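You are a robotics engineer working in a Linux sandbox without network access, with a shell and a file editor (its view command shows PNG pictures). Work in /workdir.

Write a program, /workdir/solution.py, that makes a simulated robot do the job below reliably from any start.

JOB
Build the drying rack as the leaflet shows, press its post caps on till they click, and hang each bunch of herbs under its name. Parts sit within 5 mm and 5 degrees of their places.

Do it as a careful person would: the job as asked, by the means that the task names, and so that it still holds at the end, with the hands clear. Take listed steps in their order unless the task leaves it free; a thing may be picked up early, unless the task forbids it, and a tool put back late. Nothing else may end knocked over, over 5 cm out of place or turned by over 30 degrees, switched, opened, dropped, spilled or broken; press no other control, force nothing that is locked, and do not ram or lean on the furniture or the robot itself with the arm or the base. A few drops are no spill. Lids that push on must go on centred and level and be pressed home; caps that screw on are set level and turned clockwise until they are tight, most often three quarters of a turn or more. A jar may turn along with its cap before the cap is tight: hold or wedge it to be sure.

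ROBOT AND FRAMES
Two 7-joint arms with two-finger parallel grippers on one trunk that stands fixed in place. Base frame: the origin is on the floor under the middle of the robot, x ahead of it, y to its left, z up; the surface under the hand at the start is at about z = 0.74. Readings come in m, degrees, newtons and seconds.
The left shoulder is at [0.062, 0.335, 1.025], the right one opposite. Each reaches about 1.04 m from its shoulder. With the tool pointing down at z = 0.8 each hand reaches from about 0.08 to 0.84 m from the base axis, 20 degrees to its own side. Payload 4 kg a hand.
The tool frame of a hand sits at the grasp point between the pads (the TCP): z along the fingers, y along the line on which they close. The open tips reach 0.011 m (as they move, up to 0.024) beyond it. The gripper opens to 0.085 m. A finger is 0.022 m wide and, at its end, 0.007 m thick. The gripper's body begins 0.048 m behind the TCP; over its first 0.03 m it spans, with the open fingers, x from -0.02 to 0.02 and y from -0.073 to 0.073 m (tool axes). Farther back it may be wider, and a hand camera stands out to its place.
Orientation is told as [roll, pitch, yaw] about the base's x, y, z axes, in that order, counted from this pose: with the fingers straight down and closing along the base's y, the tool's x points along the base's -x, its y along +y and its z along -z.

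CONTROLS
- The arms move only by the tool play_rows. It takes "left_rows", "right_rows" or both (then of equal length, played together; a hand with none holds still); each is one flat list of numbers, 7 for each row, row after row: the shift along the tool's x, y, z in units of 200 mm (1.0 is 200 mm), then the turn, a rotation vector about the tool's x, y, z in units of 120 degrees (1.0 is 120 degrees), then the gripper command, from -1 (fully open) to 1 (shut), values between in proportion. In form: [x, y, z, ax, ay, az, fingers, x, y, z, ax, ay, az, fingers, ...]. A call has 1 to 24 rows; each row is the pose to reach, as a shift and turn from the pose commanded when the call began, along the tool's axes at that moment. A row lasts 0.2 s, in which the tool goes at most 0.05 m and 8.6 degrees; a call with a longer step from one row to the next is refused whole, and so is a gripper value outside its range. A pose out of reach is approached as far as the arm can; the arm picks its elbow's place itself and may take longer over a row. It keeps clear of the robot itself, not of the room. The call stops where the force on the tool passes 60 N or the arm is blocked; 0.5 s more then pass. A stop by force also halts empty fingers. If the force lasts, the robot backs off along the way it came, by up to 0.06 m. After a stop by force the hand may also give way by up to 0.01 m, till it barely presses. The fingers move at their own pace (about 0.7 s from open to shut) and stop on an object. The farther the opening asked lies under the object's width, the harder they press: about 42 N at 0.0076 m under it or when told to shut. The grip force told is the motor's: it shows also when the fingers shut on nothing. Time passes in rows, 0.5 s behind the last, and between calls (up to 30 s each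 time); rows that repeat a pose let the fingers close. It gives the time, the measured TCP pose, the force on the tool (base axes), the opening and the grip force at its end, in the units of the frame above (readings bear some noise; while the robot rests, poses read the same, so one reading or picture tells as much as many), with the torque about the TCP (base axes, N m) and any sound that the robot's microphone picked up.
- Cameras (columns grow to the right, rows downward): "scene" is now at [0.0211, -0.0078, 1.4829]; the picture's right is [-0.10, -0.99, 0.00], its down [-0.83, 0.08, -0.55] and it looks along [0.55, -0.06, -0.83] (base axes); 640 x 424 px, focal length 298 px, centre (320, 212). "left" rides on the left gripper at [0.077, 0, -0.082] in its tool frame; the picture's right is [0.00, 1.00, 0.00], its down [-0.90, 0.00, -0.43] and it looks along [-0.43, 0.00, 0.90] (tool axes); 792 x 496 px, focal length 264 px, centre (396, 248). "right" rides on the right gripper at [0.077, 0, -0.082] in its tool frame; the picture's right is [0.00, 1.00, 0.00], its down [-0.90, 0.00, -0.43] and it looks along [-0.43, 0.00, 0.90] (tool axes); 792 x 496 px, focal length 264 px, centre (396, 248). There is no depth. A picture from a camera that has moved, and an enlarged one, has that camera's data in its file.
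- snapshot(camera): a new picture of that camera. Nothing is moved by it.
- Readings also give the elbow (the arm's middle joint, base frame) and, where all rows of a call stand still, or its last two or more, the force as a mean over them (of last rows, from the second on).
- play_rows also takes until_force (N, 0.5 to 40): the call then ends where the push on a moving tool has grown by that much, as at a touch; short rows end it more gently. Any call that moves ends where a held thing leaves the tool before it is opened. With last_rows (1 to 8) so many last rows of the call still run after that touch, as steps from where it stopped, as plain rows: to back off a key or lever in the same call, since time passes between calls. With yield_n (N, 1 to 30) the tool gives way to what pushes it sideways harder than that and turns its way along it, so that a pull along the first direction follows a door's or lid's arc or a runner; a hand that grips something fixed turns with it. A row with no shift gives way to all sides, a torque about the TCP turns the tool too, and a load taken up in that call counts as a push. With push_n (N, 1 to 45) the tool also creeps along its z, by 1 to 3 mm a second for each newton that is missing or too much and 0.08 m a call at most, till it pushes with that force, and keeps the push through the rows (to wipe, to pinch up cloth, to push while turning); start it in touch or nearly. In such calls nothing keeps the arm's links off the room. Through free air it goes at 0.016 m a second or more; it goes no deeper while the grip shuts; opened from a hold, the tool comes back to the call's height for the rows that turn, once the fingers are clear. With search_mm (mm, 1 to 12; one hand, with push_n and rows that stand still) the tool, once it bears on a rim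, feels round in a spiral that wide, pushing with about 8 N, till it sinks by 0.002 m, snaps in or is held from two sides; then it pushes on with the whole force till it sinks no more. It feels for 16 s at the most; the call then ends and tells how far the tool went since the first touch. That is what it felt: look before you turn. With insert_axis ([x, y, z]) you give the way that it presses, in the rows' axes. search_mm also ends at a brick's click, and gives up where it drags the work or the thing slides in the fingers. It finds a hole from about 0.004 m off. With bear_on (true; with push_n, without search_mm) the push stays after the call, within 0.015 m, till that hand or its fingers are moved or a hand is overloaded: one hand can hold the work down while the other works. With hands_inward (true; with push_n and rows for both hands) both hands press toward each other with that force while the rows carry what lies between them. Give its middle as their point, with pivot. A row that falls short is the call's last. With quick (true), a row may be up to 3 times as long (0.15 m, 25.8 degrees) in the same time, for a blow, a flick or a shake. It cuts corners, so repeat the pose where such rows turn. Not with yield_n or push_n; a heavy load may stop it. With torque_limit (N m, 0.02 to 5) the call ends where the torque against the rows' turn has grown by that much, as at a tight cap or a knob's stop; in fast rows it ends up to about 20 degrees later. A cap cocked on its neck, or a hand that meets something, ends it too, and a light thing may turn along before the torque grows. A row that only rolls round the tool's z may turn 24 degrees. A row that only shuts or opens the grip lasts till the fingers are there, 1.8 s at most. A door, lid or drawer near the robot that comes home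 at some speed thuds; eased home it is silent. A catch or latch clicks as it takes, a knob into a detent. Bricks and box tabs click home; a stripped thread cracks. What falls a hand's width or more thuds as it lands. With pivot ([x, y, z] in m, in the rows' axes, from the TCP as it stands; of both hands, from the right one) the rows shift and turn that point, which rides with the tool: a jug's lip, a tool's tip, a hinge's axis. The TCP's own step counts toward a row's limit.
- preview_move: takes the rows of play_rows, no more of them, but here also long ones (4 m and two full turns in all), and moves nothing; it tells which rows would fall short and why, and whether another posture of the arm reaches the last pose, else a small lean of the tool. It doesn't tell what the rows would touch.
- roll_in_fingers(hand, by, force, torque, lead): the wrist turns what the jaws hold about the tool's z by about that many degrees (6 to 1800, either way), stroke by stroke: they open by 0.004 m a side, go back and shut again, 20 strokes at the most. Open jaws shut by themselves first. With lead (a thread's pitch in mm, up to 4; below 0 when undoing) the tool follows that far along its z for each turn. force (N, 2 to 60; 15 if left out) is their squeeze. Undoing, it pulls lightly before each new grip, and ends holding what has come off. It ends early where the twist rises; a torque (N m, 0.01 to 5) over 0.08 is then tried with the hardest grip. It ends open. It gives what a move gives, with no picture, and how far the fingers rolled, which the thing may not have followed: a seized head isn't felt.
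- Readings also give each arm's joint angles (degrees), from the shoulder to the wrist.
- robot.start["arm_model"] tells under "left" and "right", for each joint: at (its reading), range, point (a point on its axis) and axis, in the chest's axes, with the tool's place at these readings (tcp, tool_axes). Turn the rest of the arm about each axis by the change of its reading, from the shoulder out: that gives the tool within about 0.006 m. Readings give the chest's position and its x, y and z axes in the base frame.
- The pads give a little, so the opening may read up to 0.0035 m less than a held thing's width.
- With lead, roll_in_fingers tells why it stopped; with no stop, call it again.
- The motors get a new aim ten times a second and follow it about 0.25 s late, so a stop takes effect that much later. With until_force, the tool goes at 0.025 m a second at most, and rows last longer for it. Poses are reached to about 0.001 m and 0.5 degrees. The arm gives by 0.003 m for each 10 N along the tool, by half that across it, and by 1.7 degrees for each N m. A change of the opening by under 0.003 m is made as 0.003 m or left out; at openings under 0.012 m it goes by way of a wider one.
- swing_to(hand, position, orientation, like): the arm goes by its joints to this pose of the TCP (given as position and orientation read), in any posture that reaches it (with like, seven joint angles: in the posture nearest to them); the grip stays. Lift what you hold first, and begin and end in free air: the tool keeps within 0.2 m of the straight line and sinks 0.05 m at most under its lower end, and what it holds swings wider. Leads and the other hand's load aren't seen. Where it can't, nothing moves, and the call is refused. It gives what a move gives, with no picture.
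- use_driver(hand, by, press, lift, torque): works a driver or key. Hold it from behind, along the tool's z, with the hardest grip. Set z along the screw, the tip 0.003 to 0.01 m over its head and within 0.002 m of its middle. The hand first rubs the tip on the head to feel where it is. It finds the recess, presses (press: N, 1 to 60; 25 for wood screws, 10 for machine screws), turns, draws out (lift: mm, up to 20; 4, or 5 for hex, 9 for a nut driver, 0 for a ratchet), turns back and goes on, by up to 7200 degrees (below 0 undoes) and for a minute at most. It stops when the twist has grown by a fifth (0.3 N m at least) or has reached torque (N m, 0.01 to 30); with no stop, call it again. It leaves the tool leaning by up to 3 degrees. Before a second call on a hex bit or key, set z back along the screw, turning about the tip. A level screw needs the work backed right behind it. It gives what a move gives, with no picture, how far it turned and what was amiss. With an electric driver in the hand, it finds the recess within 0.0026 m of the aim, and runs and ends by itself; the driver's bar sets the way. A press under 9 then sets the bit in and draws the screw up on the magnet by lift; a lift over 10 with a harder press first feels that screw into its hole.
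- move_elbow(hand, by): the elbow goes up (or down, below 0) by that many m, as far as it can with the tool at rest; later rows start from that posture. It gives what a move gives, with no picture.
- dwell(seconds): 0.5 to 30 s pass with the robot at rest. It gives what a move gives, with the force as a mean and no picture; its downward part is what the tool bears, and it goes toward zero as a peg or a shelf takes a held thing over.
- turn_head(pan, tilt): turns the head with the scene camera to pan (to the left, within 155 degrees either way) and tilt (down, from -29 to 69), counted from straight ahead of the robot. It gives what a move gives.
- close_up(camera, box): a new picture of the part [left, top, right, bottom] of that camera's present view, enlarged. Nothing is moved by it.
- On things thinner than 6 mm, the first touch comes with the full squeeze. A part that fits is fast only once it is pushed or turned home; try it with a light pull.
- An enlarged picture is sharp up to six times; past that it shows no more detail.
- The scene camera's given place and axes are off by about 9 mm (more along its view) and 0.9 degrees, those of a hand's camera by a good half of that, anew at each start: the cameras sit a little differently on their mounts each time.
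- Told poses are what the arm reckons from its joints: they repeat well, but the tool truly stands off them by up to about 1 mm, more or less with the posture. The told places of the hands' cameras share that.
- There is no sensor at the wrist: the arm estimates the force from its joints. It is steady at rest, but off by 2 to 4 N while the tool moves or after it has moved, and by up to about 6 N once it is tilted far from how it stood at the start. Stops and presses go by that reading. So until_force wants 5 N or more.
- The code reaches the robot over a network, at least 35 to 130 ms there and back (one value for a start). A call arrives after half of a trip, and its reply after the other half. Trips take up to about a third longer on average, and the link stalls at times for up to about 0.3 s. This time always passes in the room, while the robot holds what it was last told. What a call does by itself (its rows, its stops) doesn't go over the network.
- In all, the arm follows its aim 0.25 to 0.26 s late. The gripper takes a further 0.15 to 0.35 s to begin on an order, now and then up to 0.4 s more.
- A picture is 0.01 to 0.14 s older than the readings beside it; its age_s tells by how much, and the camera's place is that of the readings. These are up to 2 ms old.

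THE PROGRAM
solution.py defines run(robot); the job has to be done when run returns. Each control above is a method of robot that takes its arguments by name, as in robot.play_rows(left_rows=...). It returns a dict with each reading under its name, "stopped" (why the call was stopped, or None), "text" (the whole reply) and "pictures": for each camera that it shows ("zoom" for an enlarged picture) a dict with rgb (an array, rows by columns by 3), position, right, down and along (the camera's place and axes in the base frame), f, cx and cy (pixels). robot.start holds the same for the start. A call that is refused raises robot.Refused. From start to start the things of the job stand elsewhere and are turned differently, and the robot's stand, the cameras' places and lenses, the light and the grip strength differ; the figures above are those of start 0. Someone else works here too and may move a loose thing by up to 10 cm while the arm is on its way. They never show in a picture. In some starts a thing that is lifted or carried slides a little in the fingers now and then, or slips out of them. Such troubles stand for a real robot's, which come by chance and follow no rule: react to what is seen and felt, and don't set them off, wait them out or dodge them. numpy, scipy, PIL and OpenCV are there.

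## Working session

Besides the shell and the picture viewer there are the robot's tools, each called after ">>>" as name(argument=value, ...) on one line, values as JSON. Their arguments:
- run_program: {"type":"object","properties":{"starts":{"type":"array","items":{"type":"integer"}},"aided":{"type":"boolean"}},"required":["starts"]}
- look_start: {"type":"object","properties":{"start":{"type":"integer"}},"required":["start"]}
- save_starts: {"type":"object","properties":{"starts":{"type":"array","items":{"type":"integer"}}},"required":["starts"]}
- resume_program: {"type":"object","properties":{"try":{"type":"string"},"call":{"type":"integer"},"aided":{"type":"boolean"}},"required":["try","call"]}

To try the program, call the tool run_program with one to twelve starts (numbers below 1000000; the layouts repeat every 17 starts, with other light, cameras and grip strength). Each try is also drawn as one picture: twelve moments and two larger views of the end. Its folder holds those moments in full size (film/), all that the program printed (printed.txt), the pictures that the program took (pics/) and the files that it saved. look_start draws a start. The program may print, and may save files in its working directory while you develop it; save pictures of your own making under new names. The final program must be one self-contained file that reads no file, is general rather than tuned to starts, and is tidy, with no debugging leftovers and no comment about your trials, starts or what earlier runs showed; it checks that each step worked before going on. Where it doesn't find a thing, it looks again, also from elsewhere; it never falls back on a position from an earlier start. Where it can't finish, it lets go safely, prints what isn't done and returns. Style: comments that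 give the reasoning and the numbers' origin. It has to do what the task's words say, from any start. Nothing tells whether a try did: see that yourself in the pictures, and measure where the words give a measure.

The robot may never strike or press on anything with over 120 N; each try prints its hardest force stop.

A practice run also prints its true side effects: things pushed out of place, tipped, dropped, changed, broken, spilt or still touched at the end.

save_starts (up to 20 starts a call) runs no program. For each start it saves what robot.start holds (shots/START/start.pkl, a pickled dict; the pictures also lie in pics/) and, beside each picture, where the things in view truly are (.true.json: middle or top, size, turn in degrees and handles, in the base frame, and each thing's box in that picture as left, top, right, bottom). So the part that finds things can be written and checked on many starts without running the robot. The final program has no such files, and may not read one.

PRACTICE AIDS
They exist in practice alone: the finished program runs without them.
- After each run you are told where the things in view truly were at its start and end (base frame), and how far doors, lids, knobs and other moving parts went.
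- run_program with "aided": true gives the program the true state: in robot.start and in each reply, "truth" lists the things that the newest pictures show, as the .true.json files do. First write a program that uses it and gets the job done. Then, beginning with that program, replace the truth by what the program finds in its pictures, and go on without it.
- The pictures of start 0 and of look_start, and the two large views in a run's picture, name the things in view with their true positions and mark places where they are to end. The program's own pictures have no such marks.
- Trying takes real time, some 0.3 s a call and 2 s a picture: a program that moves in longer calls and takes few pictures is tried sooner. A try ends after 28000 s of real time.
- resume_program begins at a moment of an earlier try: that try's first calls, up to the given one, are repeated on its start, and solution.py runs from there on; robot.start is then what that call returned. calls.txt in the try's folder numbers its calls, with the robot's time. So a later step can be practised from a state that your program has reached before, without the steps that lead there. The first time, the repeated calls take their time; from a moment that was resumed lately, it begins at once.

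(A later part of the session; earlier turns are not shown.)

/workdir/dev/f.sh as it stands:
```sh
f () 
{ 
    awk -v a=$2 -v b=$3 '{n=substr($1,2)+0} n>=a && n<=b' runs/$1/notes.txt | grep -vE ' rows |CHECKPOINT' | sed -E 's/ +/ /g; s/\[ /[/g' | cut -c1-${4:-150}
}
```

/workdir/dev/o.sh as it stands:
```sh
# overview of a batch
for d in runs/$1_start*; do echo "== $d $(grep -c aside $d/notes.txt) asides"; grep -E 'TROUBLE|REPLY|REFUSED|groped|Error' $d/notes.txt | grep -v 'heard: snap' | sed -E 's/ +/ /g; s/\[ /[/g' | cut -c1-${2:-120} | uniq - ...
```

>>> run_program(starts=[132,133,134,135,136,137,138,139,140,141,142,143])

```text
start 132: the program ran to its end; ended at 1357 s after 722 calls; force stops 0; side effects: none; picture: runs/037_start132/film.png
truly, at the start (base frame, m): rack base middle [0.693, 0.032, 0.757], turned -91.0 degrees; rack post middle [0.452, 0.041, 0.75], turned 92.0 degrees; drying screen middle [0.608, 0.284, 0.748], turned 6.0 degrees; wooden key middle [0.439, -0.293, 0.746], turned 7.0 degrees; wooden key middle [0.793, -0.113, 0.746], turned 174.0 degrees; rack post middle [0.503, 0.065, 0.75], turned 90.0 degrees; drying screen middle [0.573, 0.449, 0.748], turned -6.0 degrees; wooden key middle [0.473, -0.432, 0.746], turned 133.0 degrees; wooden key middle [0.778, -0.439, 0.746], turned 116.0 degrees; lavender bunch middle [0.703, -0.213, 0.752], turned -94.0 degrees; marigold bunch middle [0.52, -0.144, 0.752], turned -86.0 degrees; mint bunch middle [0.737, -0.293, 0.752], turned -75.0 degrees; rose bunch middle [0.569, -0.337, 0.752], turned -105.0 degrees; chamomile bunch middle [0.686, -0.16, 0.752], turned -90.0 degrees; cornflower bunch middle [0.553, -0.259, 0.752], turned -92.0 degrees; peg rail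 middle [0.569, 0.049, 0.749], turned -94.0 degrees
truly, at the end (base frame, m): rack base middle [0.628, 0.045, 0.757], turned -97.0 degrees; rack post middle [0.61, -0.088, 0.879], turned 82.0 degrees; drying screen middle [0.628, 0.046, 0.852], turned 82.0 degrees; wooden key middle [0.605, -0.087, 0.796], turned -98.0 degrees; wooden key middle [0.606, -0.088, 0.838], turned -98.0 degrees; rack post middle [0.645, 0.179, 0.879], turned 83.0 degrees; drying screen middle [0.627, 0.045, 0.81], turned -98.0 degrees; wooden key middle [0.641, 0.18, 0.796], turned -97.0 degrees; wooden key middle [0.641, 0.18, 0.838], turned -97.0 degrees; lavender bunch middle [0.612, 0.146, 0.94], turned -98.0 degrees; marigold bunch middle [0.607, 0.107, 0.94], turned -98.0 degrees; mint bunch middle [0.601, 0.069, 0.94], turned -97.0 degrees; rose bunch middle [0.597, 0.03, 0.94], turned -98.0 degrees; chamomile bunch middle [0.592, -0.009, 0.94], turned -98.0 degrees; cornflower bunch middle [0.585, -0.047, 0.94], turned -98.0 degrees; peg rail middle [0.609, 0.048, 0.994], turned -98.0 degrees
The rack is built and the herbs are hung.
real 1952 cpu 292 calls 722 {'t': 1356.9, 'pics': 271, 'base': 0, 'troubles': 3}

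start 133: the program ran to its end; ended at 1312 s after 668 calls; force stops 0; side effects: none; picture: runs/037_start133/film.png
truly, at the start (base frame, m): rack base middle [0.712, 0.048, 0.757], turned -101.0 degrees; rack post middle [0.455, 0.029, 0.75], turned 90.0 degrees; drying screen middle [0.63, 0.298, 0.748], turned 1.0 degrees; wooden key middle [0.601, -0.343, 0.746], turned -82.0 degrees; wooden key middle [0.765, -0.377, 0.746], turned -155.0 degrees; rack post middle [0.499, 0.034, 0.75], turned 89.0 degrees; drying screen middle [0.69, 0.429, 0.748], turned -2.0 degrees; wooden key middle [0.502, -0.405, 0.746], turned -57.0 degrees; lavender bunch middle [0.665, -0.218, 0.752], turned -88.0 degrees; marigold bunch middle [0.504, -0.149, 0.752], turned -91.0 degrees; mint bunch middle [0.666, -0.282, 0.752], turned -100.0 degrees; rose bunch middle [0.52, -0.285, 0.752], turned -89.0 degrees; chamomile bunch middle [0.695, -0.159, 0.752], turned -96.0 degrees; cornflower bunch middle [0.482, -0.213, 0.752], turned -101.0 degrees; peg rail middle [0.573, 0.051, 0.749], turned -88.0 degrees; post cap middle [0.639, 0.574, 0.751], turned 13.0 degrees
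truly, at the end (base frame, m): rack base middle [0.618, 0.048, 0.757], turned -97.0 degrees; rack post middle [0.601, -0.086, 0.879], turned 83.0 degrees; drying screen middle [0.618, 0.047, 0.81], turned -97.0 degrees; wooden key middle [0.629, 0.183, 0.838], turned -97.0 degrees; wooden key middle [0.629, 0.183, 0.796], turned -97.0 degrees; rack post middle [0.634, 0.182, 0.879], turned 83.0 degrees; drying screen middle [0.617, 0.048, 0.852], turned -97.0 degrees; wooden key middle [0.597, -0.085, 0.796], turned -97.0 degrees; wooden key middle [0.597, -0.085, 0.838], turned -97.0 degrees; lavender bunch middle [0.6, 0.148, 0.94], turned -97.0 degrees; marigold bunch middle [0.595, 0.109, 0.94], turned -97.0 degrees; mint bunch middle [0.591, 0.07, 0.94], turned -97.0 degrees; rose bunch middle [0.587, 0.032, 0.94], turned -97.0 degrees; chamomile bunch middle [0.583, -0.007, 0.94], turned -97.0 degrees; cornflower bunch middle [0.577, -0.046, 0.94], turned -97.0 degrees; peg rail middle [0.599, 0.05, 0.994], turned -97.0 degrees
The rack is built and the herbs are hung.
real 1794 cpu 262 calls 668 {'t': 1311.8, 'pics': 244, 'base': 0, 'troubles': 1}

start 134: the program ran to its end; ended at 1067 s after 570 calls; force stops 0; side effects: rack marigold is still touched; picture: runs/037_start134/film.png
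truly, at the start (base frame, m): rack base middle [0.72, 0.071, 0.757], turned -169.0 degrees; rack post middle [0.345, 0.042, 0.75], turned 82.0 degrees; drying screen middle [0.489, 0.29, 0.748], turned 4.0 degrees; wooden key middle [0.392, -0.401, 0.746], turned -177.0 degrees; wooden key middle [0.701, -0.196, 0.746], turned -139.0 degrees; rack post middle [0.403, 0.05, 0.75], turned 90.0 degrees; drying screen middle [0.505, 0.409, 0.748], turned 0.0 degrees; wooden key middle [0.448, -0.397, 0.746], turned -166.0 degrees; wooden key middle [0.465, -0.481, 0.746], turned -85.0 degrees; lavender bunch middle [0.584, -0.215, 0.752], turned -84.0 degrees; marigold bunch middle [0.401, -0.164, 0.752], turned -80.0 degrees; mint bunch middle [0.615, -0.325, 0.752], turned -115.0 degrees; rose bunch middle [0.432, -0.284, 0.752], turned -89.0 degrees; chamomile bunch middle [0.634, -0.103, 0.752], turned -82.0 degrees; cornflower bunch middle [0.422, -0.228, 0.752], turned -93.0 degrees; peg rail middle [0.481, 0.064, 0.749], turned -87.0 degrees
truly, at the end (base frame, m): rack base middle [0.524, 0.039, 0.757], turned -95.0 degrees; rack post middle [0.513, -0.096, 0.879], turned 85.0 degrees; drying screen middle [0.523, 0.037, 0.852], turned 85.0 degrees; wooden key middle [0.509, -0.096, 0.796], turned -95.0 degrees; wooden key middle [0.507, -0.096, 0.838], turned -95.0 degrees; rack post middle [0.535, 0.173, 0.879], turned 85.0 degrees; drying screen middle [0.523, 0.037, 0.81], turned -95.0 degrees; wooden key middle [0.529, 0.174, 0.838], turned -95.0 degrees; lavender bunch middle [0.503, 0.137, 0.94], turned -95.0 degrees; marigold bunch middle [0.451, 0.136, 0.949], turned -98.0 degrees; mint bunch middle [0.615, -0.325, 0.752], turned -115.0 degrees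; rose bunch middle [0.432, -0.284, 0.752], turned -89.0 degrees; chamomile bunch middle [0.634, -0.103, 0.752], turned -82.0 degrees; cornflower bunch middle [0.422, -0.228, 0.752], turned -93.0 degrees; peg rail middle [0.505, 0.04, 0.994], turned -95.0 degrees; post cap middle [0.513, -0.096, 1.017], turned 178.0 degrees
real 2082 cpu 615 calls 570 {'t': 1066.8, 'pics': 194, 'base': 0, 'troubles': 13}

start 135: the program ran to its end; ended at 1376 s after 720 calls; force stops 0; side effects: none; picture: runs/037_start135/film.png
truly, at the start (base frame, m): rack base middle [0.849, -0.039, 0.757], turned -166.0 degrees; rack post middle [0.431, -0.09, 0.75], turned 91.0 degrees; drying screen middle [0.584, 0.196, 0.748], turned 1.0 degrees; wooden key middle [0.463, -0.478, 0.746], turned 129.0 degrees; wooden key middle [0.582, -0.586, 0.746], turned 14.0 degrees; rack post middle [0.482, -0.094, 0.75], turned 92.0 degrees; drying screen middle [0.605, 0.309, 0.748], turned 0.0 degrees; wooden key middle [0.596, -0.45, 0.746], turned -140.0 degrees; wooden key middle [0.708, -0.529, 0.746], turned 141.0 degrees; lavender bunch middle [0.708, -0.323, 0.752], turned -84.0 degrees; marigold bunch middle [0.522, -0.273, 0.752], turned -88.0 degrees; mint bunch middle [0.722, -0.432, 0.752], turned -92.0 degrees; rose bunch middle [0.562, -0.374, 0.752], turned -93.0 degrees; chamomile bunch middle [0.667, -0.261, 0.752], turned -91.0 degrees; cornflower bunch middle [0.521, -0.322, 0.752], turned -90.0 degrees; peg rail middle [0.606, -0.032, 0.749], turned -85.0 degrees
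truly, at the end (base frame, m): rack base middle [0.634, -0.031, 0.757], turned -96.0 degrees; rack post middle [0.619, -0.165, 0.879], turned 84.0 degrees; drying screen middle [0.634, -0.032, 0.81], turned -96.0 degrees; wooden key middle [0.614, -0.165, 0.796], turned -96.0 degrees; wooden key middle [0.614, -0.165, 0.838], turned -95.0 degrees; rack post middle [0.649, 0.103, 0.879], turned 84.0 degrees; drying screen middle [0.633, -0.032, 0.852], turned -96.0 degrees; wooden key middle [0.644, 0.104, 0.796], turned -96.0 degrees; wooden key middle [0.644, 0.104, 0.838], turned -96.0 degrees; lavender bunch middle [0.616, 0.069, 0.94], turned -96.0 degrees; marigold bunch middle [0.611, 0.03, 0.94], turned -96.0 degrees; mint bunch middle [0.607, -0.009, 0.94], turned -96.0 degrees; rose bunch middle [0.603, -0.047, 0.94], turned -96.0 degrees; chamomile bunch middle [0.6, -0.086, 0.94], turned -96.0 degrees; cornflower bunch middle [0.595, -0.125, 0.94], turned -96.0 degrees; peg rail middle [0.615, -0.029, 0.994], turned -96.0 degrees
The rack is built and the herbs are hung.
real 1869 cpu 276 calls 720 {'t': 1375.7, 'pics': 256, 'base': 0, 'troubles': 4}

start 136: the program ran to its end; ended at 1296 s after 670 calls; force stops 0; side effects: none; picture: runs/037_start136/film.png
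truly, at the start (base frame, m): rack base middle [0.608, -0.067, 0.757], turned -91.0 degrees; rack post middle [0.352, -0.06, 0.75], turned 87.0 degrees; drying screen middle [0.541, 0.175, 0.748], turned 5.0 degrees; wooden key middle [0.467, -0.579, 0.746], turned 83.0 degrees; wooden key middle [0.609, -0.456, 0.746], turned -162.0 degrees; rack post middle [0.412, -0.048, 0.75], turned 91.0 degrees; drying screen middle [0.652, 0.336, 0.748], turned 2.0 degrees; wooden key middle [0.394, -0.484, 0.746], turned -128.0 degrees; wooden key middle [0.472, -0.478, 0.746], turned 12.0 degrees; lavender bunch middle [0.569, -0.331, 0.752], turned -89.0 degrees; marigold bunch middle [0.441, -0.266, 0.752], turned -86.0 degrees; mint bunch middle [0.568, -0.383, 0.752], turned -92.0 degrees; rose bunch middle [0.385, -0.387, 0.752], turned -83.0 degrees; chamomile bunch middle [0.585, -0.272, 0.752], turned -96.0 degrees; cornflower bunch middle [0.416, -0.327, 0.752], turned -86.0 degrees; peg rail middle [0.485, -0.069, 0.749], turned -96.0 degrees
truly, at the end (base frame, m): rack base middle [0.609, -0.067, 0.757], turned -91.0 degrees; rack post middle [0.607, -0.202, 0.879], turned 89.0 degrees; drying screen middle [0.608, -0.066, 0.81], turned -91.0 degrees; wooden key middle [0.602, -0.202, 0.796], turned -91.0 degrees; wooden key middle [0.606, 0.068, 0.796], turned -90.0 degrees; rack post middle [0.61, 0.068, 0.879], turned 89.0 degrees; drying screen middle [0.609, -0.066, 0.852], turned -91.0 degrees; wooden key middle [0.602, -0.202, 0.838], turned -91.0 degrees; wooden key middle [0.606, 0.068, 0.838], turned -91.0 degrees; lavender bunch middle [0.58, 0.031, 0.94], turned -91.0 degrees; marigold bunch middle [0.581, -0.008, 0.94], turned -91.0 degrees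; mint bunch middle [0.581, -0.047, 0.94], turned -91.0 degrees; rose bunch middle [0.58, -0.086, 0.94], turned -91.0 degrees; chamomile bunch middle [0.58, -0.125, 0.94], turned -90.0 degrees; cornflower bunch middle [0.58, -0.164, 0.94], turned -91.0 degrees; peg rail middle [0.59, -0.067, 0.994], turned -91.0 degrees
The rack is built and the herbs are hung.
real 1737 cpu 259 calls 670 {'t': 1295.5, 'pics': 246, 'base': 0, 'troubles': 1}

start 137: the program ran to its end; ended at 1202 s after 638 calls; force stops 0; side effects: none; picture: runs/037_start137/film.png
truly, at the start (base frame, m): rack base middle [0.574, -0.055, 0.757], turned -98.0 degrees; rack post middle [0.28, -0.065, 0.75], turned 92.0 degrees; drying screen middle [0.418, 0.188, 0.748], turned 0.0 degrees; wooden key middle [0.343, -0.523, 0.746], turned -57.0 degrees; wooden key middle [0.601, -0.583, 0.746], turned -46.0 degrees; rack post middle [0.339, -0.03, 0.75], turned 83.0 degrees; drying screen middle [0.453, 0.351, 0.748], turned -3.0 degrees; wooden key middle [0.527, -0.503, 0.746], turned 166.0 degrees; wooden key middle [0.647, -0.468, 0.746], turned -157.0 degrees; lavender bunch middle [0.532, -0.322, 0.752], turned -84.0 degrees; marigold bunch middle [0.354, -0.268, 0.752], turned -88.0 degrees; mint bunch middle [0.553, -0.396, 0.752], turned -87.0 degrees; rose bunch middle [0.374, -0.429, 0.752], turned -57.0 degrees; chamomile bunch middle [0.495, -0.258, 0.752], turned -93.0 degrees; cornflower bunch middle [0.34, -0.337, 0.752], turned -92.0 degrees; peg rail middle [0.424, -0.048, 0.749], turned -94.0 degrees
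truly, at the end (base frame, m): rack base middle [0.574, -0.055, 0.757], turned -98.0 degrees; rack post middle [0.555, -0.188, 0.879], turned 82.0 degrees; drying screen middle [0.575, -0.055, 0.81], turned -98.0 degrees; wooden key middle [0.589, 0.08, 0.838], turned -98.0 degrees; wooden key middle [0.55, -0.188, 0.838], turned -98.0 degrees; rack post middle [0.594, 0.079, 0.879], turned -98.0 degrees; drying screen middle [0.576, -0.054, 0.852], turned -98.0 degrees; wooden key middle [0.589, 0.08, 0.796], turned -98.0 degrees; wooden key middle [0.55, -0.188, 0.796], turned -98.0 degrees; lavender bunch middle [0.561, 0.046, 0.94], turned -98.0 degrees; marigold bunch middle [0.554, 0.007, 0.94], turned -98.0 degrees; mint bunch middle [0.549, -0.032, 0.94], turned -98.0 degrees; rose bunch middle [0.544, -0.07, 0.94], turned -98.0 degrees; chamomile bunch middle [0.539, -0.109, 0.94], turned -98.0 degrees; cornflower bunch middle [0.532, -0.148, 0.94], turned -98.0 degrees; peg rail middle [0.556, -0.052, 0.994], turned -98.0 degrees
The rack is built and the herbs are hung.
real 1667 cpu 229 calls 638 {'t': 1202.2, 'pics': 234, 'base': 0, 'troubles': 1}

start 138: the program ran to its end; ended at 1356 s after 725 calls; force stops 0; side effects: none; picture: runs/037_start138/film.png
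truly, at the start (base frame, m): rack base middle [0.672, 0.048, 0.757], turned -90.0 degrees; rack post middle [0.382, 0.009, 0.75], turned 90.0 degrees; drying screen middle [0.532, 0.289, 0.748], turned 2.0 degrees; wooden key middle [0.752, -0.463, 0.746], turned 46.0 degrees; wooden key middle [0.623, -0.397, 0.746], turned -63.0 degrees; rack post middle [0.456, 0.082, 0.75], turned 90.0 degrees; drying screen middle [0.55, 0.408, 0.748], turned -1.0 degrees; wooden key middle [0.512, -0.456, 0.746], turned -27.0 degrees; wooden key middle [0.444, -0.369, 0.746], turned -5.0 degrees; lavender bunch middle [0.624, -0.222, 0.752], turned -86.0 degrees; marigold bunch middle [0.458, -0.167, 0.752], turned -87.0 degrees; mint bunch middle [0.67, -0.298, 0.752], turned -69.0 degrees; rose bunch middle [0.476, -0.297, 0.752], turned -95.0 degrees; chamomile bunch middle [0.625, -0.156, 0.752], turned -91.0 degrees; cornflower bunch middle [0.469, -0.224, 0.752], turned -88.0 degrees; peg rail middle [0.54, 0.031, 0.749], turned -96.0 degrees
truly, at the end (base frame, m): rack base middle [0.621, 0.048, 0.757], turned -91.0 degrees; rack post middle [0.618, -0.087, 0.879], turned 89.0 degrees; drying screen middle [0.62, 0.049, 0.81], turned -91.0 degrees; wooden key middle [0.614, -0.088, 0.838], turned -91.0 degrees; wooden key middle [0.618, 0.183, 0.838], turned -91.0 degrees; rack post middle [0.623, 0.183, 0.879], turned 89.0 degrees; drying screen middle [0.62, 0.049, 0.852], turned 89.0 degrees; wooden key middle [0.614, -0.087, 0.796], turned -91.0 degrees; wooden key middle [0.618, 0.183, 0.796], turned -91.0 degrees; lavender bunch middle [0.594, 0.146, 0.94], turned -91.0 degrees; marigold bunch middle [0.593, 0.107, 0.94], turned -91.0 degrees; mint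 bunch middle [0.593, 0.068, 0.94], turned -91.0 degrees; rose bunch middle [0.592, 0.029, 0.94], turned -91.0 degrees; chamomile bunch middle [0.592, -0.01, 0.94], turned -91.0 degrees; cornflower bunch middle [0.591, -0.049, 0.94], turned -92.0 degrees; peg rail middle [0.602, 0.049, 0.994], turned -91.0 degrees
The rack is built and the herbs are hung.
real 1854 cpu 267 calls 725 {'t': 1356.2, 'pics': 261, 'base': 0, 'troubles': 2}

start 139: the program ran to its end; ended at 1401 s after 722 calls; force stops 0; side effects: none; picture: runs/037_start139/film.png
truly, at the start (base frame, m): rack base middle [0.664, -0.047, 0.757], turned -93.0 degrees; rack post middle [0.371, -0.065, 0.75], turned 90.0 degrees; drying screen middle [0.537, 0.189, 0.748], turned -3.0 degrees; wooden key middle [0.585, -0.451, 0.746], turned 104.0 degrees; wooden key middle [0.486, -0.57, 0.746], turned 142.0 degrees; rack post middle [0.421, -0.037, 0.75], turned 89.0 degrees; drying screen middle [0.629, 0.324, 0.748], turned 1.0 degrees; wooden key middle [0.636, -0.586, 0.746], turned -19.0 degrees; wooden key middle [0.387, -0.496, 0.746], turned 96.0 degrees; lavender bunch middle [0.628, -0.331, 0.752], turned -88.0 degrees; marigold bunch middle [0.444, -0.268, 0.752], turned -85.0 degrees; mint bunch middle [0.641, -0.397, 0.752], turned -88.0 degrees; rose bunch middle [0.492, -0.395, 0.752], turned -85.0 degrees; chamomile bunch middle [0.689, -0.244, 0.752], turned -91.0 degrees; cornflower bunch middle [0.473, -0.336, 0.752], turned -89.0 degrees; peg rail middle [0.517, -0.076, 0.749], turned -91.0 degrees
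truly, at the end (base frame, m): rack base middle [0.625, -0.048, 0.757], turned -93.0 degrees; rack post middle [0.618, -0.183, 0.879], turned 87.0 degrees; drying screen middle [0.625, -0.048, 0.852], turned -93.0 degrees; wooden key middle [0.614, -0.183, 0.838], turned -92.0 degrees; wooden key middle [0.628, 0.088, 0.796], turned -93.0 degrees; rack post middle [0.632, 0.087, 0.879], turned 87.0 degrees; drying screen middle [0.626, -0.048, 0.81], turned -93.0 degrees; wooden key middle [0.628, 0.088, 0.838], turned -93.0 degrees; wooden key middle [0.614, -0.183, 0.796], turned -93.0 degrees; lavender bunch middle [0.602, 0.051, 0.94], turned -93.0 degrees; marigold bunch middle [0.6, 0.013, 0.94], turned -93.0 degrees; mint bunch middle [0.599, -0.026, 0.94], turned -93.0 degrees; rose bunch middle [0.596, -0.065, 0.94], turned -93.0 degrees; chamomile bunch middle [0.595, -0.104, 0.94], turned -93.0 degrees; cornflower bunch middle [0.591, -0.143, 0.94], turned -93.0 degrees; peg rail middle [0.607, -0.046, 0.994], turned -93.0 degrees
The rack is built and the herbs are hung.
real 1923 cpu 300 calls 722 {'t': 1400.7, 'pics': 266, 'base': 0, 'troubles': 1}

start 140: the program ran to its end; ended at 1506 s after 778 calls; force stops 0; side effects: none; picture: runs/037_start140/film.png
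truly, at the start (base frame, m): rack base middle [0.625, -0.115, 0.757], turned -88.0 degrees; rack post middle [0.349, -0.135, 0.75], turned 87.0 degrees; drying screen middle [0.621, 0.145, 0.748], turned 3.0 degrees; wooden key middle [0.427, -0.54, 0.746], turned 179.0 degrees; wooden key middle [0.522, -0.498, 0.746], turned -87.0 degrees; rack post middle [0.4, -0.12, 0.75], turned 89.0 degrees; drying screen middle [0.514, 0.28, 0.748], turned -6.0 degrees; wooden key middle [0.49, -0.632, 0.746], turned -123.0 degrees; wooden key middle [0.599, -0.613, 0.746], turned -173.0 degrees; lavender bunch middle [0.6, -0.371, 0.752], turned -97.0 degrees; marigold bunch middle [0.438, -0.303, 0.752], turned -90.0 degrees; mint bunch middle [0.583, -0.439, 0.752], turned -86.0 degrees; rose bunch middle [0.416, -0.441, 0.752], turned -83.0 degrees; chamomile bunch middle [0.587, -0.314, 0.752], turned -88.0 degrees; cornflower bunch middle [0.41, -0.376, 0.752], turned -95.0 degrees; peg rail middle [0.476, -0.083, 0.749], turned -88.0 degrees
truly, at the end (base frame, m): rack base middle [0.592, -0.098, 0.757], turned -89.0 degrees; rack post middle [0.595, -0.233, 0.879], turned 91.0 degrees; drying screen middle [0.592, -0.098, 0.852], turned 91.0 degrees; wooden key middle [0.585, 0.037, 0.796], turned -89.0 degrees; wooden key middle [0.59, -0.233, 0.838], turned -89.0 degrees; rack post middle [0.589, 0.037, 0.879], turned 91.0 degrees; drying screen middle [0.592, -0.098, 0.81], turned -89.0 degrees; wooden key middle [0.584, 0.037, 0.838], turned -89.0 degrees; wooden key middle [0.591, -0.233, 0.796], turned -89.0 degrees; lavender bunch middle [0.561, -0.001, 0.94], turned -89.0 degrees; marigold bunch middle [0.562, -0.04, 0.94], turned -89.0 degrees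; mint bunch middle [0.564, -0.079, 0.94], turned -89.0 degrees; rose bunch middle [0.564, -0.118, 0.94], turned -89.0 degrees; chamomile bunch middle [0.566, -0.157, 0.94], turned -89.0 degrees; cornflower bunch middle [0.565, -0.196, 0.94], turned -89.0 degrees; peg rail middle [0.573, -0.098, 0.994], turned -88.0 degrees
The rack is built and the herbs are hung.
real 1994 cpu 294 calls 778 {'t': 1506.2, 'pics': 264, 'base': 0, 'troubles': 2}

start 141: the program ran to its end; ended at 1314 s after 705 calls; force stops 0; side effects: none; picture: runs/037_start141/film.png
truly, at the start (base frame, m): rack base middle [0.794, 0.055, 0.757], turned -81.0 degrees; rack post middle [0.497, 0.096, 0.75], turned 90.0 degrees; drying screen middle [0.683, 0.297, 0.748], turned 1.0 degrees; wooden key middle [0.644, -0.309, 0.746], turned -155.0 degrees; wooden key middle [0.587, -0.453, 0.746], turned -8.0 degrees; rack post middle [0.548, 0.023, 0.75], turned 95.0 degrees; drying screen middle [0.663, 0.413, 0.748], turned 0.0 degrees; wooden key middle [0.837, -0.387, 0.746], turned -78.0 degrees; wooden key middle [0.741, -0.394, 0.746], turned -86.0 degrees; lavender bunch middle [0.772, -0.228, 0.752], turned -84.0 degrees; marigold bunch middle [0.555, -0.171, 0.752], turned -87.0 degrees; mint bunch middle [0.76, -0.282, 0.752], turned -90.0 degrees; rose bunch middle [0.542, -0.322, 0.752], turned -119.0 degrees; chamomile bunch middle [0.724, -0.166, 0.752], turned -94.0 degrees; cornflower bunch middle [0.595, -0.229, 0.752], turned -84.0 degrees; peg rail middle [0.641, 0.032, 0.749], turned -90.0 degrees
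truly, at the end (base frame, m): rack base middle [0.632, 0.03, 0.757], turned -86.0 degrees; rack post middle [0.623, 0.165, 0.879], turned 94.0 degrees; drying screen middle [0.633, 0.03, 0.81], turned -86.0 degrees; wooden key middle [0.618, 0.164, 0.796], turned -86.0 degrees; wooden key middle [0.618, 0.165, 0.838], turned -87.0 degrees; rack post middle [0.641, -0.105, 0.879], turned -86.0 degrees; drying screen middle [0.633, 0.031, 0.852], turned -86.0 degrees; wooden key middle [0.636, -0.105, 0.838], turned -86.0 degrees; wooden key middle [0.636, -0.105, 0.796], turned -86.0 degrees; lavender bunch middle [0.597, 0.126, 0.94], turned -86.0 degrees; marigold bunch middle [0.599, 0.087, 0.94], turned -86.0 degrees; mint bunch middle [0.602, 0.048, 0.94], turned -86.0 degrees; rose bunch middle [0.604, 0.009, 0.94], turned -86.0 degrees; chamomile bunch middle [0.607, -0.03, 0.94], turned -86.0 degrees; cornflower bunch middle [0.61, -0.069, 0.94], turned -86.0 degrees; peg rail middle [0.613, 0.029, 0.994], turned -86.0 degrees
The rack is built and the herbs are hung.
real 1817 cpu 267 calls 705 {'t': 1314.5, 'pics': 252, 'base': 0, 'troubles': 1}

start 142: the program ran to its end; ended at 1223 s after 649 calls; force stops 0; side effects: none; picture: runs/037_start142/film.png
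truly, at the start (base frame, m): rack base middle [0.616, -0.056, 0.757], turned -102.0 degrees; rack post middle [0.324, -0.044, 0.75], turned 89.0 degrees; drying screen middle [0.553, 0.183, 0.748], turned -1.0 degrees; wooden key middle [0.36, -0.526, 0.746], turned -131.0 degrees; wooden key middle [0.458, -0.489, 0.746], turned -179.0 degrees; rack post middle [0.405, -0.038, 0.75], turned 82.0 degrees; drying screen middle [0.706, 0.33, 0.748], turned -8.0 degrees; wooden key middle [0.497, -0.585, 0.746], turned -139.0 degrees; wooden key middle [0.565, -0.538, 0.746], turned -8.0 degrees; lavender bunch middle [0.63, -0.332, 0.752], turned -89.0 degrees; marigold bunch middle [0.447, -0.25, 0.752], turned -90.0 degrees; mint bunch middle [0.564, -0.423, 0.752], turned -118.0 degrees; rose bunch middle [0.39, -0.4, 0.752], turned -75.0 degrees; chamomile bunch middle [0.639, -0.275, 0.752], turned -92.0 degrees; cornflower bunch middle [0.399, -0.304, 0.752], turned -86.0 degrees; peg rail middle [0.481, -0.05, 0.749], turned -90.0 degrees
truly, at the end (base frame, m): rack base middle [0.617, -0.056, 0.757], turned -102.0 degrees; rack post middle [0.588, -0.188, 0.879], turned 78.0 degrees; drying screen middle [0.616, -0.055, 0.81], turned -102.0 degrees; wooden key middle [0.584, -0.187, 0.838], turned -103.0 degrees; wooden key middle [0.641, 0.077, 0.796], turned -102.0 degrees; rack post middle [0.646, 0.076, 0.879], turned 78.0 degrees; drying screen middle [0.618, -0.055, 0.852], turned -102.0 degrees; wooden key middle [0.584, -0.186, 0.796], turned -102.0 degrees; wooden key middle [0.641, 0.077, 0.838], turned -102.0 degrees; lavender bunch middle [0.61, 0.045, 0.94], turned -103.0 degrees; marigold bunch middle [0.602, 0.007, 0.94], turned -102.0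 degrees; mint bunch middle [0.593, -0.031, 0.94], turned -102.0 degrees; rose bunch middle [0.585, -0.069, 0.94], turned -103.0 degrees; chamomile bunch middle [0.577, -0.107, 0.94], turned -102.0 degrees; cornflower bunch middle [0.569, -0.145, 0.94], turned -103.0 degrees; peg rail middle [0.599, -0.052, 0.994], turned -102.0 degrees
The rack is built and the herbs are hung.
real 1741 cpu 252 calls 649 {'t': 1222.7, 'pics': 246, 'base': 0}

start 143: the program ran to its end; ended at 1058 s after 511 calls; force stops 0; side effects: rack knob1 on the floor; picture: runs/037_start143/film.png
truly, at the start (base frame, m): rack base middle [0.712, -0.009, 0.757], turned -93.0 degrees; rack post middle [0.448, -0.012, 0.75], turned 92.0 degrees; drying screen middle [0.676, 0.234, 0.748], turned -177.0 degrees; wooden key middle [0.531, -0.484, 0.746], turned -10.0 degrees; wooden key middle [0.724, -0.531, 0.746], turned 138.0 degrees; rack post middle [0.493, -0.018, 0.75], turned 90.0 degrees; drying screen middle [0.62, 0.381, 0.748], turned 5.0 degrees; wooden key middle [0.464, -0.464, 0.746], turned 127.0 degrees; wooden key middle [0.639, -0.445, 0.746], turned -131.0 degrees; lavender bunch middle [0.682, -0.267, 0.752], turned -91.0 degrees; marigold bunch middle [0.525, -0.212, 0.752], turned -91.0 degrees; mint bunch middle [0.666, -0.355, 0.752], turned -98.0 degrees; rose bunch middle [0.506, -0.35, 0.752], turned -92.0 degrees; chamomile bunch middle [0.684, -0.215, 0.752], turned -87.0 degrees; cornflower bunch middle [0.541, -0.295, 0.752], turned -92.0 degrees; peg rail middle [0.576, -0.014, 0.749], turned -91.0 degrees
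truly, at the end (base frame, m): rack base middle [0.649, -0.01, 0.757], turned -94.0 degrees; rack post middle [0.639, -0.145, 0.879], turned 86.0 degrees; drying screen middle [0.65, -0.009, 0.852], turned -94.0 degrees; wooden key middle [0.655, 0.125, 0.838], turned -94.0 degrees; wooden key middle [0.635, -0.144, 0.838], turned -95.0 degrees; rack post middle [0.659, 0.124, 0.879], turned 86.0 degrees; drying screen middle [0.65, -0.011, 0.81], turned -94.0 degrees; wooden key middle [0.655, 0.125, 0.796], turned -94.0 degrees; wooden key middle [0.635, -0.145, 0.796], turned -94.0 degrees; lavender bunch middle [0.682, -0.267, 0.752], turned -91.0 degrees; marigold bunch middle [0.525, -0.212, 0.752], turned -91.0 degrees; mint bunch middle [0.503, -0.42, 0.752], turned -99.0 degrees; rose bunch middle [0.506, -0.35, 0.752], turned -92.0 degrees; chamomile bunch middle [0.684, -0.215, 0.752], turned -87.0 degrees; cornflower bunch middle [0.541, -0.295, 0.752], turned -92.0 degrees; peg rail middle [0.631, -0.008, 0.994], turned -94.0 degrees
real 1430 cpu 210 calls 511 {'t': 1057.4, 'pics': 177, 'base': 0, 'troubles': 13}
```

```bash
cd /workdir; bash dev/o.sh 037 170
```

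```text
== runs/037_start132 3 asides
1 [28 81s] TROUBLE the base is not where it lay
1 [56 141s] REPLY stopped in row 7 (right hand): the held thing left the tool; the commanded pose is now the measured one
1 [56 141s] TROUBLE the post slipped out of the right hand
1 [683 1276s] TROUBLE the bunch sits too askew in the fingers
== runs/037_start133 2 asides
1 [164 347s] TROUBLE the key is not where it lay
== runs/037_start134 11 asides
1 [50 126s] REPLY heard: thud | stopped in row 7 (right hand): the held thing left the tool; the commanded pose is now the measured one
1 [50 126s] TROUBLE the post slipped out of the right hand
1 [380 734s] TROUBLE the rail is not where it lay
1 [421 811s] TROUBLE the cap does not lie as it seemed to
1 [569 1054s] TROUBLE the rack has been moved
9 [570 1067s] TROUBLE the right arm finds no way
== runs/037_start135 4 asides
1 [87 196s] TROUBLE the fingers met something on their way to the post
1 [90 203s] TROUBLE the post does not lie as it seemed to
2 [417 793s] TROUBLE the cap does not lie as it seemed to
== runs/037_start136 1 asides
1 [32 97s] TROUBLE not found: key
== runs/037_start137 0 asides
1 [312 591s] TROUBLE the rail is not where it lay
== runs/037_start138 3 asides
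1 [109 235s] TROUBLE the fingers met something on their way to the post
1 [112 243s] TROUBLE the post does not lie as it seemed to
== runs/037_start139 2 asides
1 [29 84s] TROUBLE not found: key
== runs/037_start140 5 asides
1 [261 505s] TROUBLE the key is not where it lay
1 [716 1385s] TROUBLE the bunch sits too askew in the fingers
== runs/037_start141 2 asides
1 [404 765s] TROUBLE the cap does not lie as it seemed to
3 [569 1057s] REFUSED it found no way there; nothing moved
== runs/037_start142 1 asides
== runs/037_start143 4 asides
1 [377 742s] TROUBLE the cap does not lie as it seemed to
1 [387 760s] REPLY stopped in row 7 (left hand): the held thing left the tool; the commanded pose is now the measured one
1 [387 760s] TROUBLE the cap slipped out of the left hand
1 [388 764s] REPLY heard: thud, thud
1 [490 993s] TROUBLE the cap is not where it lay
1 [504 1041s] TROUBLE not found: cap
9 [511 1057s] TROUBLE no hand can get at the right cap
```

```bash
cd /workdir; . dev/f.sh; f 037_start134 535 571 220; echo; f 037_start143 370 395 220; f 037_start143 480 512 200
```

```text
[538 995s] measure 2 0.89 0.82 873 [-0.49 -0.05 -0.16 0.32 -1.36 0.01] [-0.04 0.09 0.03 -0.09 -0.09 -0.13] [1.19 0.68 1.51]
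[538 995s] aim 12.0 [-0.43 -0.27 -0.03]
[541 1003s] pushed 12.0 12.18 [-0.7 -1.7 -0.4]
[543 1003s] measure 2 0.85 0.84 929 [-0.09 0.04 0.26 -0.16 -0.05 0.08] [-0.18 0.05 0.02 -0.02 -0.01 -0.07] [1.47 0.66 1.57]
[543 1003s] reach 12.0 12.02 [12. -1.14 0.44]
[544 1008s] pushed 0.0 -0.0 [0.3 -1.4 -0.4]
[546 1008s] measure 2 0.88 0.82 903 [0.33 0.17 0.03 -0.81 0.91 -0.16] [0.1 -0.01 -0.21 0.01 0.04 0.06] [1.5 0.57 1.7 ]
[546 1008s] reach 0.0 0.0 [0.09 0.52 0.3 ]
[551 1015s] holds the bunch for peg 1 0.82 151 0.82 [-0.28 -0.21 0.03 0.21 -0.39 -0.35]
[551 1015s] fill the bunch for peg 2 right 4.24 [0.4 -0.16 0.75]
[551 1015s] swing right 3 [69.1 62.2 -26.3 64.2 90. 102.5 -126.5] to [-18.5 1.28 18.46 99.03 -0.42 79.75 -7.96] 0.02
[558 1032s] confirm bunch 0.92 0.86 64 [0.31 0.46 1.14 0.42 0.06 -0.96]
[561 1038s] took bunch 12.4 27.0 [0.1 -0.7 1. ]
[562 1038s] confirm bunch 0.92 0.84 69 [0.88 0.01 -0.12 0.97 0.67 -0.04]
[563 1040s] swing right 3 [20.5 31.5 -6.4 114.2 6. 34.6 -20.5] to [70.25 61.7 -19.4 90.38 100.26 103.95 -149.49] 2.26
[568 1054s] watch 29 [0.77 0.64 -0.02]
[569 1054s] rack 0 0.29 627 [-0.44 -4.23 1.04 0.1 0.1 -0.65]
[569 1054s] rack 0.02 0.5 650 [21.6 -6.35 -1.12 0.06 0.12 5.09]
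[569 1054s] TROUBLE the rack has been moved
[569 1054s] aside bunch 16 5.52 [0.4 -0.11 0.75]
[570 1067s] TROUBLE the right arm finds no way
[570 1067s] aside bunch 46 7.52 [0.4 -0.11 0.75]
[570 1067s] TROUBLE the right arm finds no way
[570 1067s] aside bunch 76 9.52 [0.4 -0.11 0.75]
[570 1067s] TROUBLE the right arm finds no way
[570 1067s] aside bunch 106 11.52 [0.4 -0.11 0.75]
[570 1067s] TROUBLE the right arm finds no way
[570 1067s] aside bunch 136 13.52 [0.4 -0.11 0.75]
[570 1067s] TROUBLE the right arm finds no way
[570 1067s] aside bunch 166 15.52 [0.4 -0.11 0.75]
[570 1067s] TROUBLE the right arm finds no way
[570 1067s] aside bunch 196 17.52 [0.4 -0.11 0.75]
[570 1067s] TROUBLE the right arm finds no way
[570 1067s] aside bunch 201 19.52 [0.4 -0.11 0.75]
[570 1067s] TROUBLE the right arm finds no way
[570 1067s] aside bunch 201 21.52 [0.4 -0.11 0.75]
[570 1067s] TROUBLE the right arm finds no way

[373 731s] holds the rail 0.81 531 0.76 [-0.43 0.22 0.24 -0.01 0.14 0.11]
[373 731s] fill the left cap left 1.68 [0.82 0.42 0.75]
[377 742s] others -2.01 [22.17 22.13 21.84 15.42 14.51]
[377 742s] confirm cap 0.93 0.85 68 [-0.99 0.54 23.6 -0. 170.68 0.04]
[377 742s] TROUBLE the cap does not lie as it seemed to
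[377 742s] fill the left cap left 2.75 [0.45 0.23 0.75]
[377 742s] swing left 2 [7.5 52.1 13.4 73.5 8.5 29.4 -36.5] to [2.98 23.66 -28.06 137.35 87.17 22.21 -113.79] 1.21
[382 751s] confirm cap 0.92 0.84 51 [0.1 0.36 -0.09 0.01 0.77 -0. ]
[385 758s] took cap 21.6 36.1 [-3.1 1.2 2.6]
[386 758s] confirm cap 0.91 0.84 57 [-0.28 0.28 0.62 0.05 -0.4 -0. ]
[387 760s] REPLY stopped in row 7 (left hand): the held thing left the tool; the commanded pose is now the measured one
[387 760s] TROUBLE the cap slipped out of the left hand
[388 764s] REPLY heard: thud, thud
[390 765s] cap [0.32 0.28 0.26 0.26 0.26 0.23 0.19 0.1 ]
[392 771s] cap [0.32 0.28 0.26 0.26 0.26 0.23 0.19 0.1 ]
[394 778s] cap [0.32 0.26 0.26 0.2 0.2 0.19 0.18 0.15]
[480 973s] confirm bunch 0.9 0.81 63 [-0.43 0.9 -0.18 -0.14 -0.87 1.36]
[487 987s] confirm bunch 0.96 0.93 60 [-1.34 1.95 0.45 -1.05 0.81 0.3 ]
[487 987s] fill the right cap right 2.3 [0.65 -0.32 0.75]
[490 993s] others -20.63 [-12.84 -12.84 -12.84 -12.84 -12.84]
[490 993s] others -12.84 []
[490 993s] confirm cap 0.0 0.0 43 [0.1 -11.31 13.96 -80.81 -47.01 -47.02]
[490 993s] TROUBLE the cap is not where it lay
[493 1001s] cap []
[495 1004s] cap []
[497 1009s] cap [0.34 0.31 0.31 0.29 0.28 0.22 0.2 0.17 0. 0. 0. 0. ]
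[499 1020s] cap [0.33 0.29 0.28 0.27 0.26 0.23 0.22 0.21 0.2 0.2 0.17]
[502 1032s] cap [0.29 0.28 0.27 0.26 0.24 0.23 0.22 0.2 0.17 0.14 0.1 0.07]
[504 1041s] cap [0.33 0.12 0.11 0.08]
[504 1041s] TROUBLE not found: cap
[507 1050s] cap []
[509 1054s] cap []
[511 1057s] cap [0.57 0.55 0.47 0.45 0.39 0.35 0.33 0.33 0.3 0.29 0.22 0.2 ]
[511 1057s] TROUBLE no hand can get at the right cap
[511 1057s] TROUBLE no hand can get at the right cap
[511 1057s] TROUBLE no hand can get at the right cap
[511 1057s] TROUBLE no hand can get at the right cap
[511 1057s] TROUBLE no hand can get at the right cap
[511 1057s] TROUBLE no hand can get at the right cap
[511 1057s] TROUBLE no hand can get at the right cap
[511 1057s] TROUBLE no hand can get at the right cap
[511 1057s] TROUBLE no hand can get at the right cap
```

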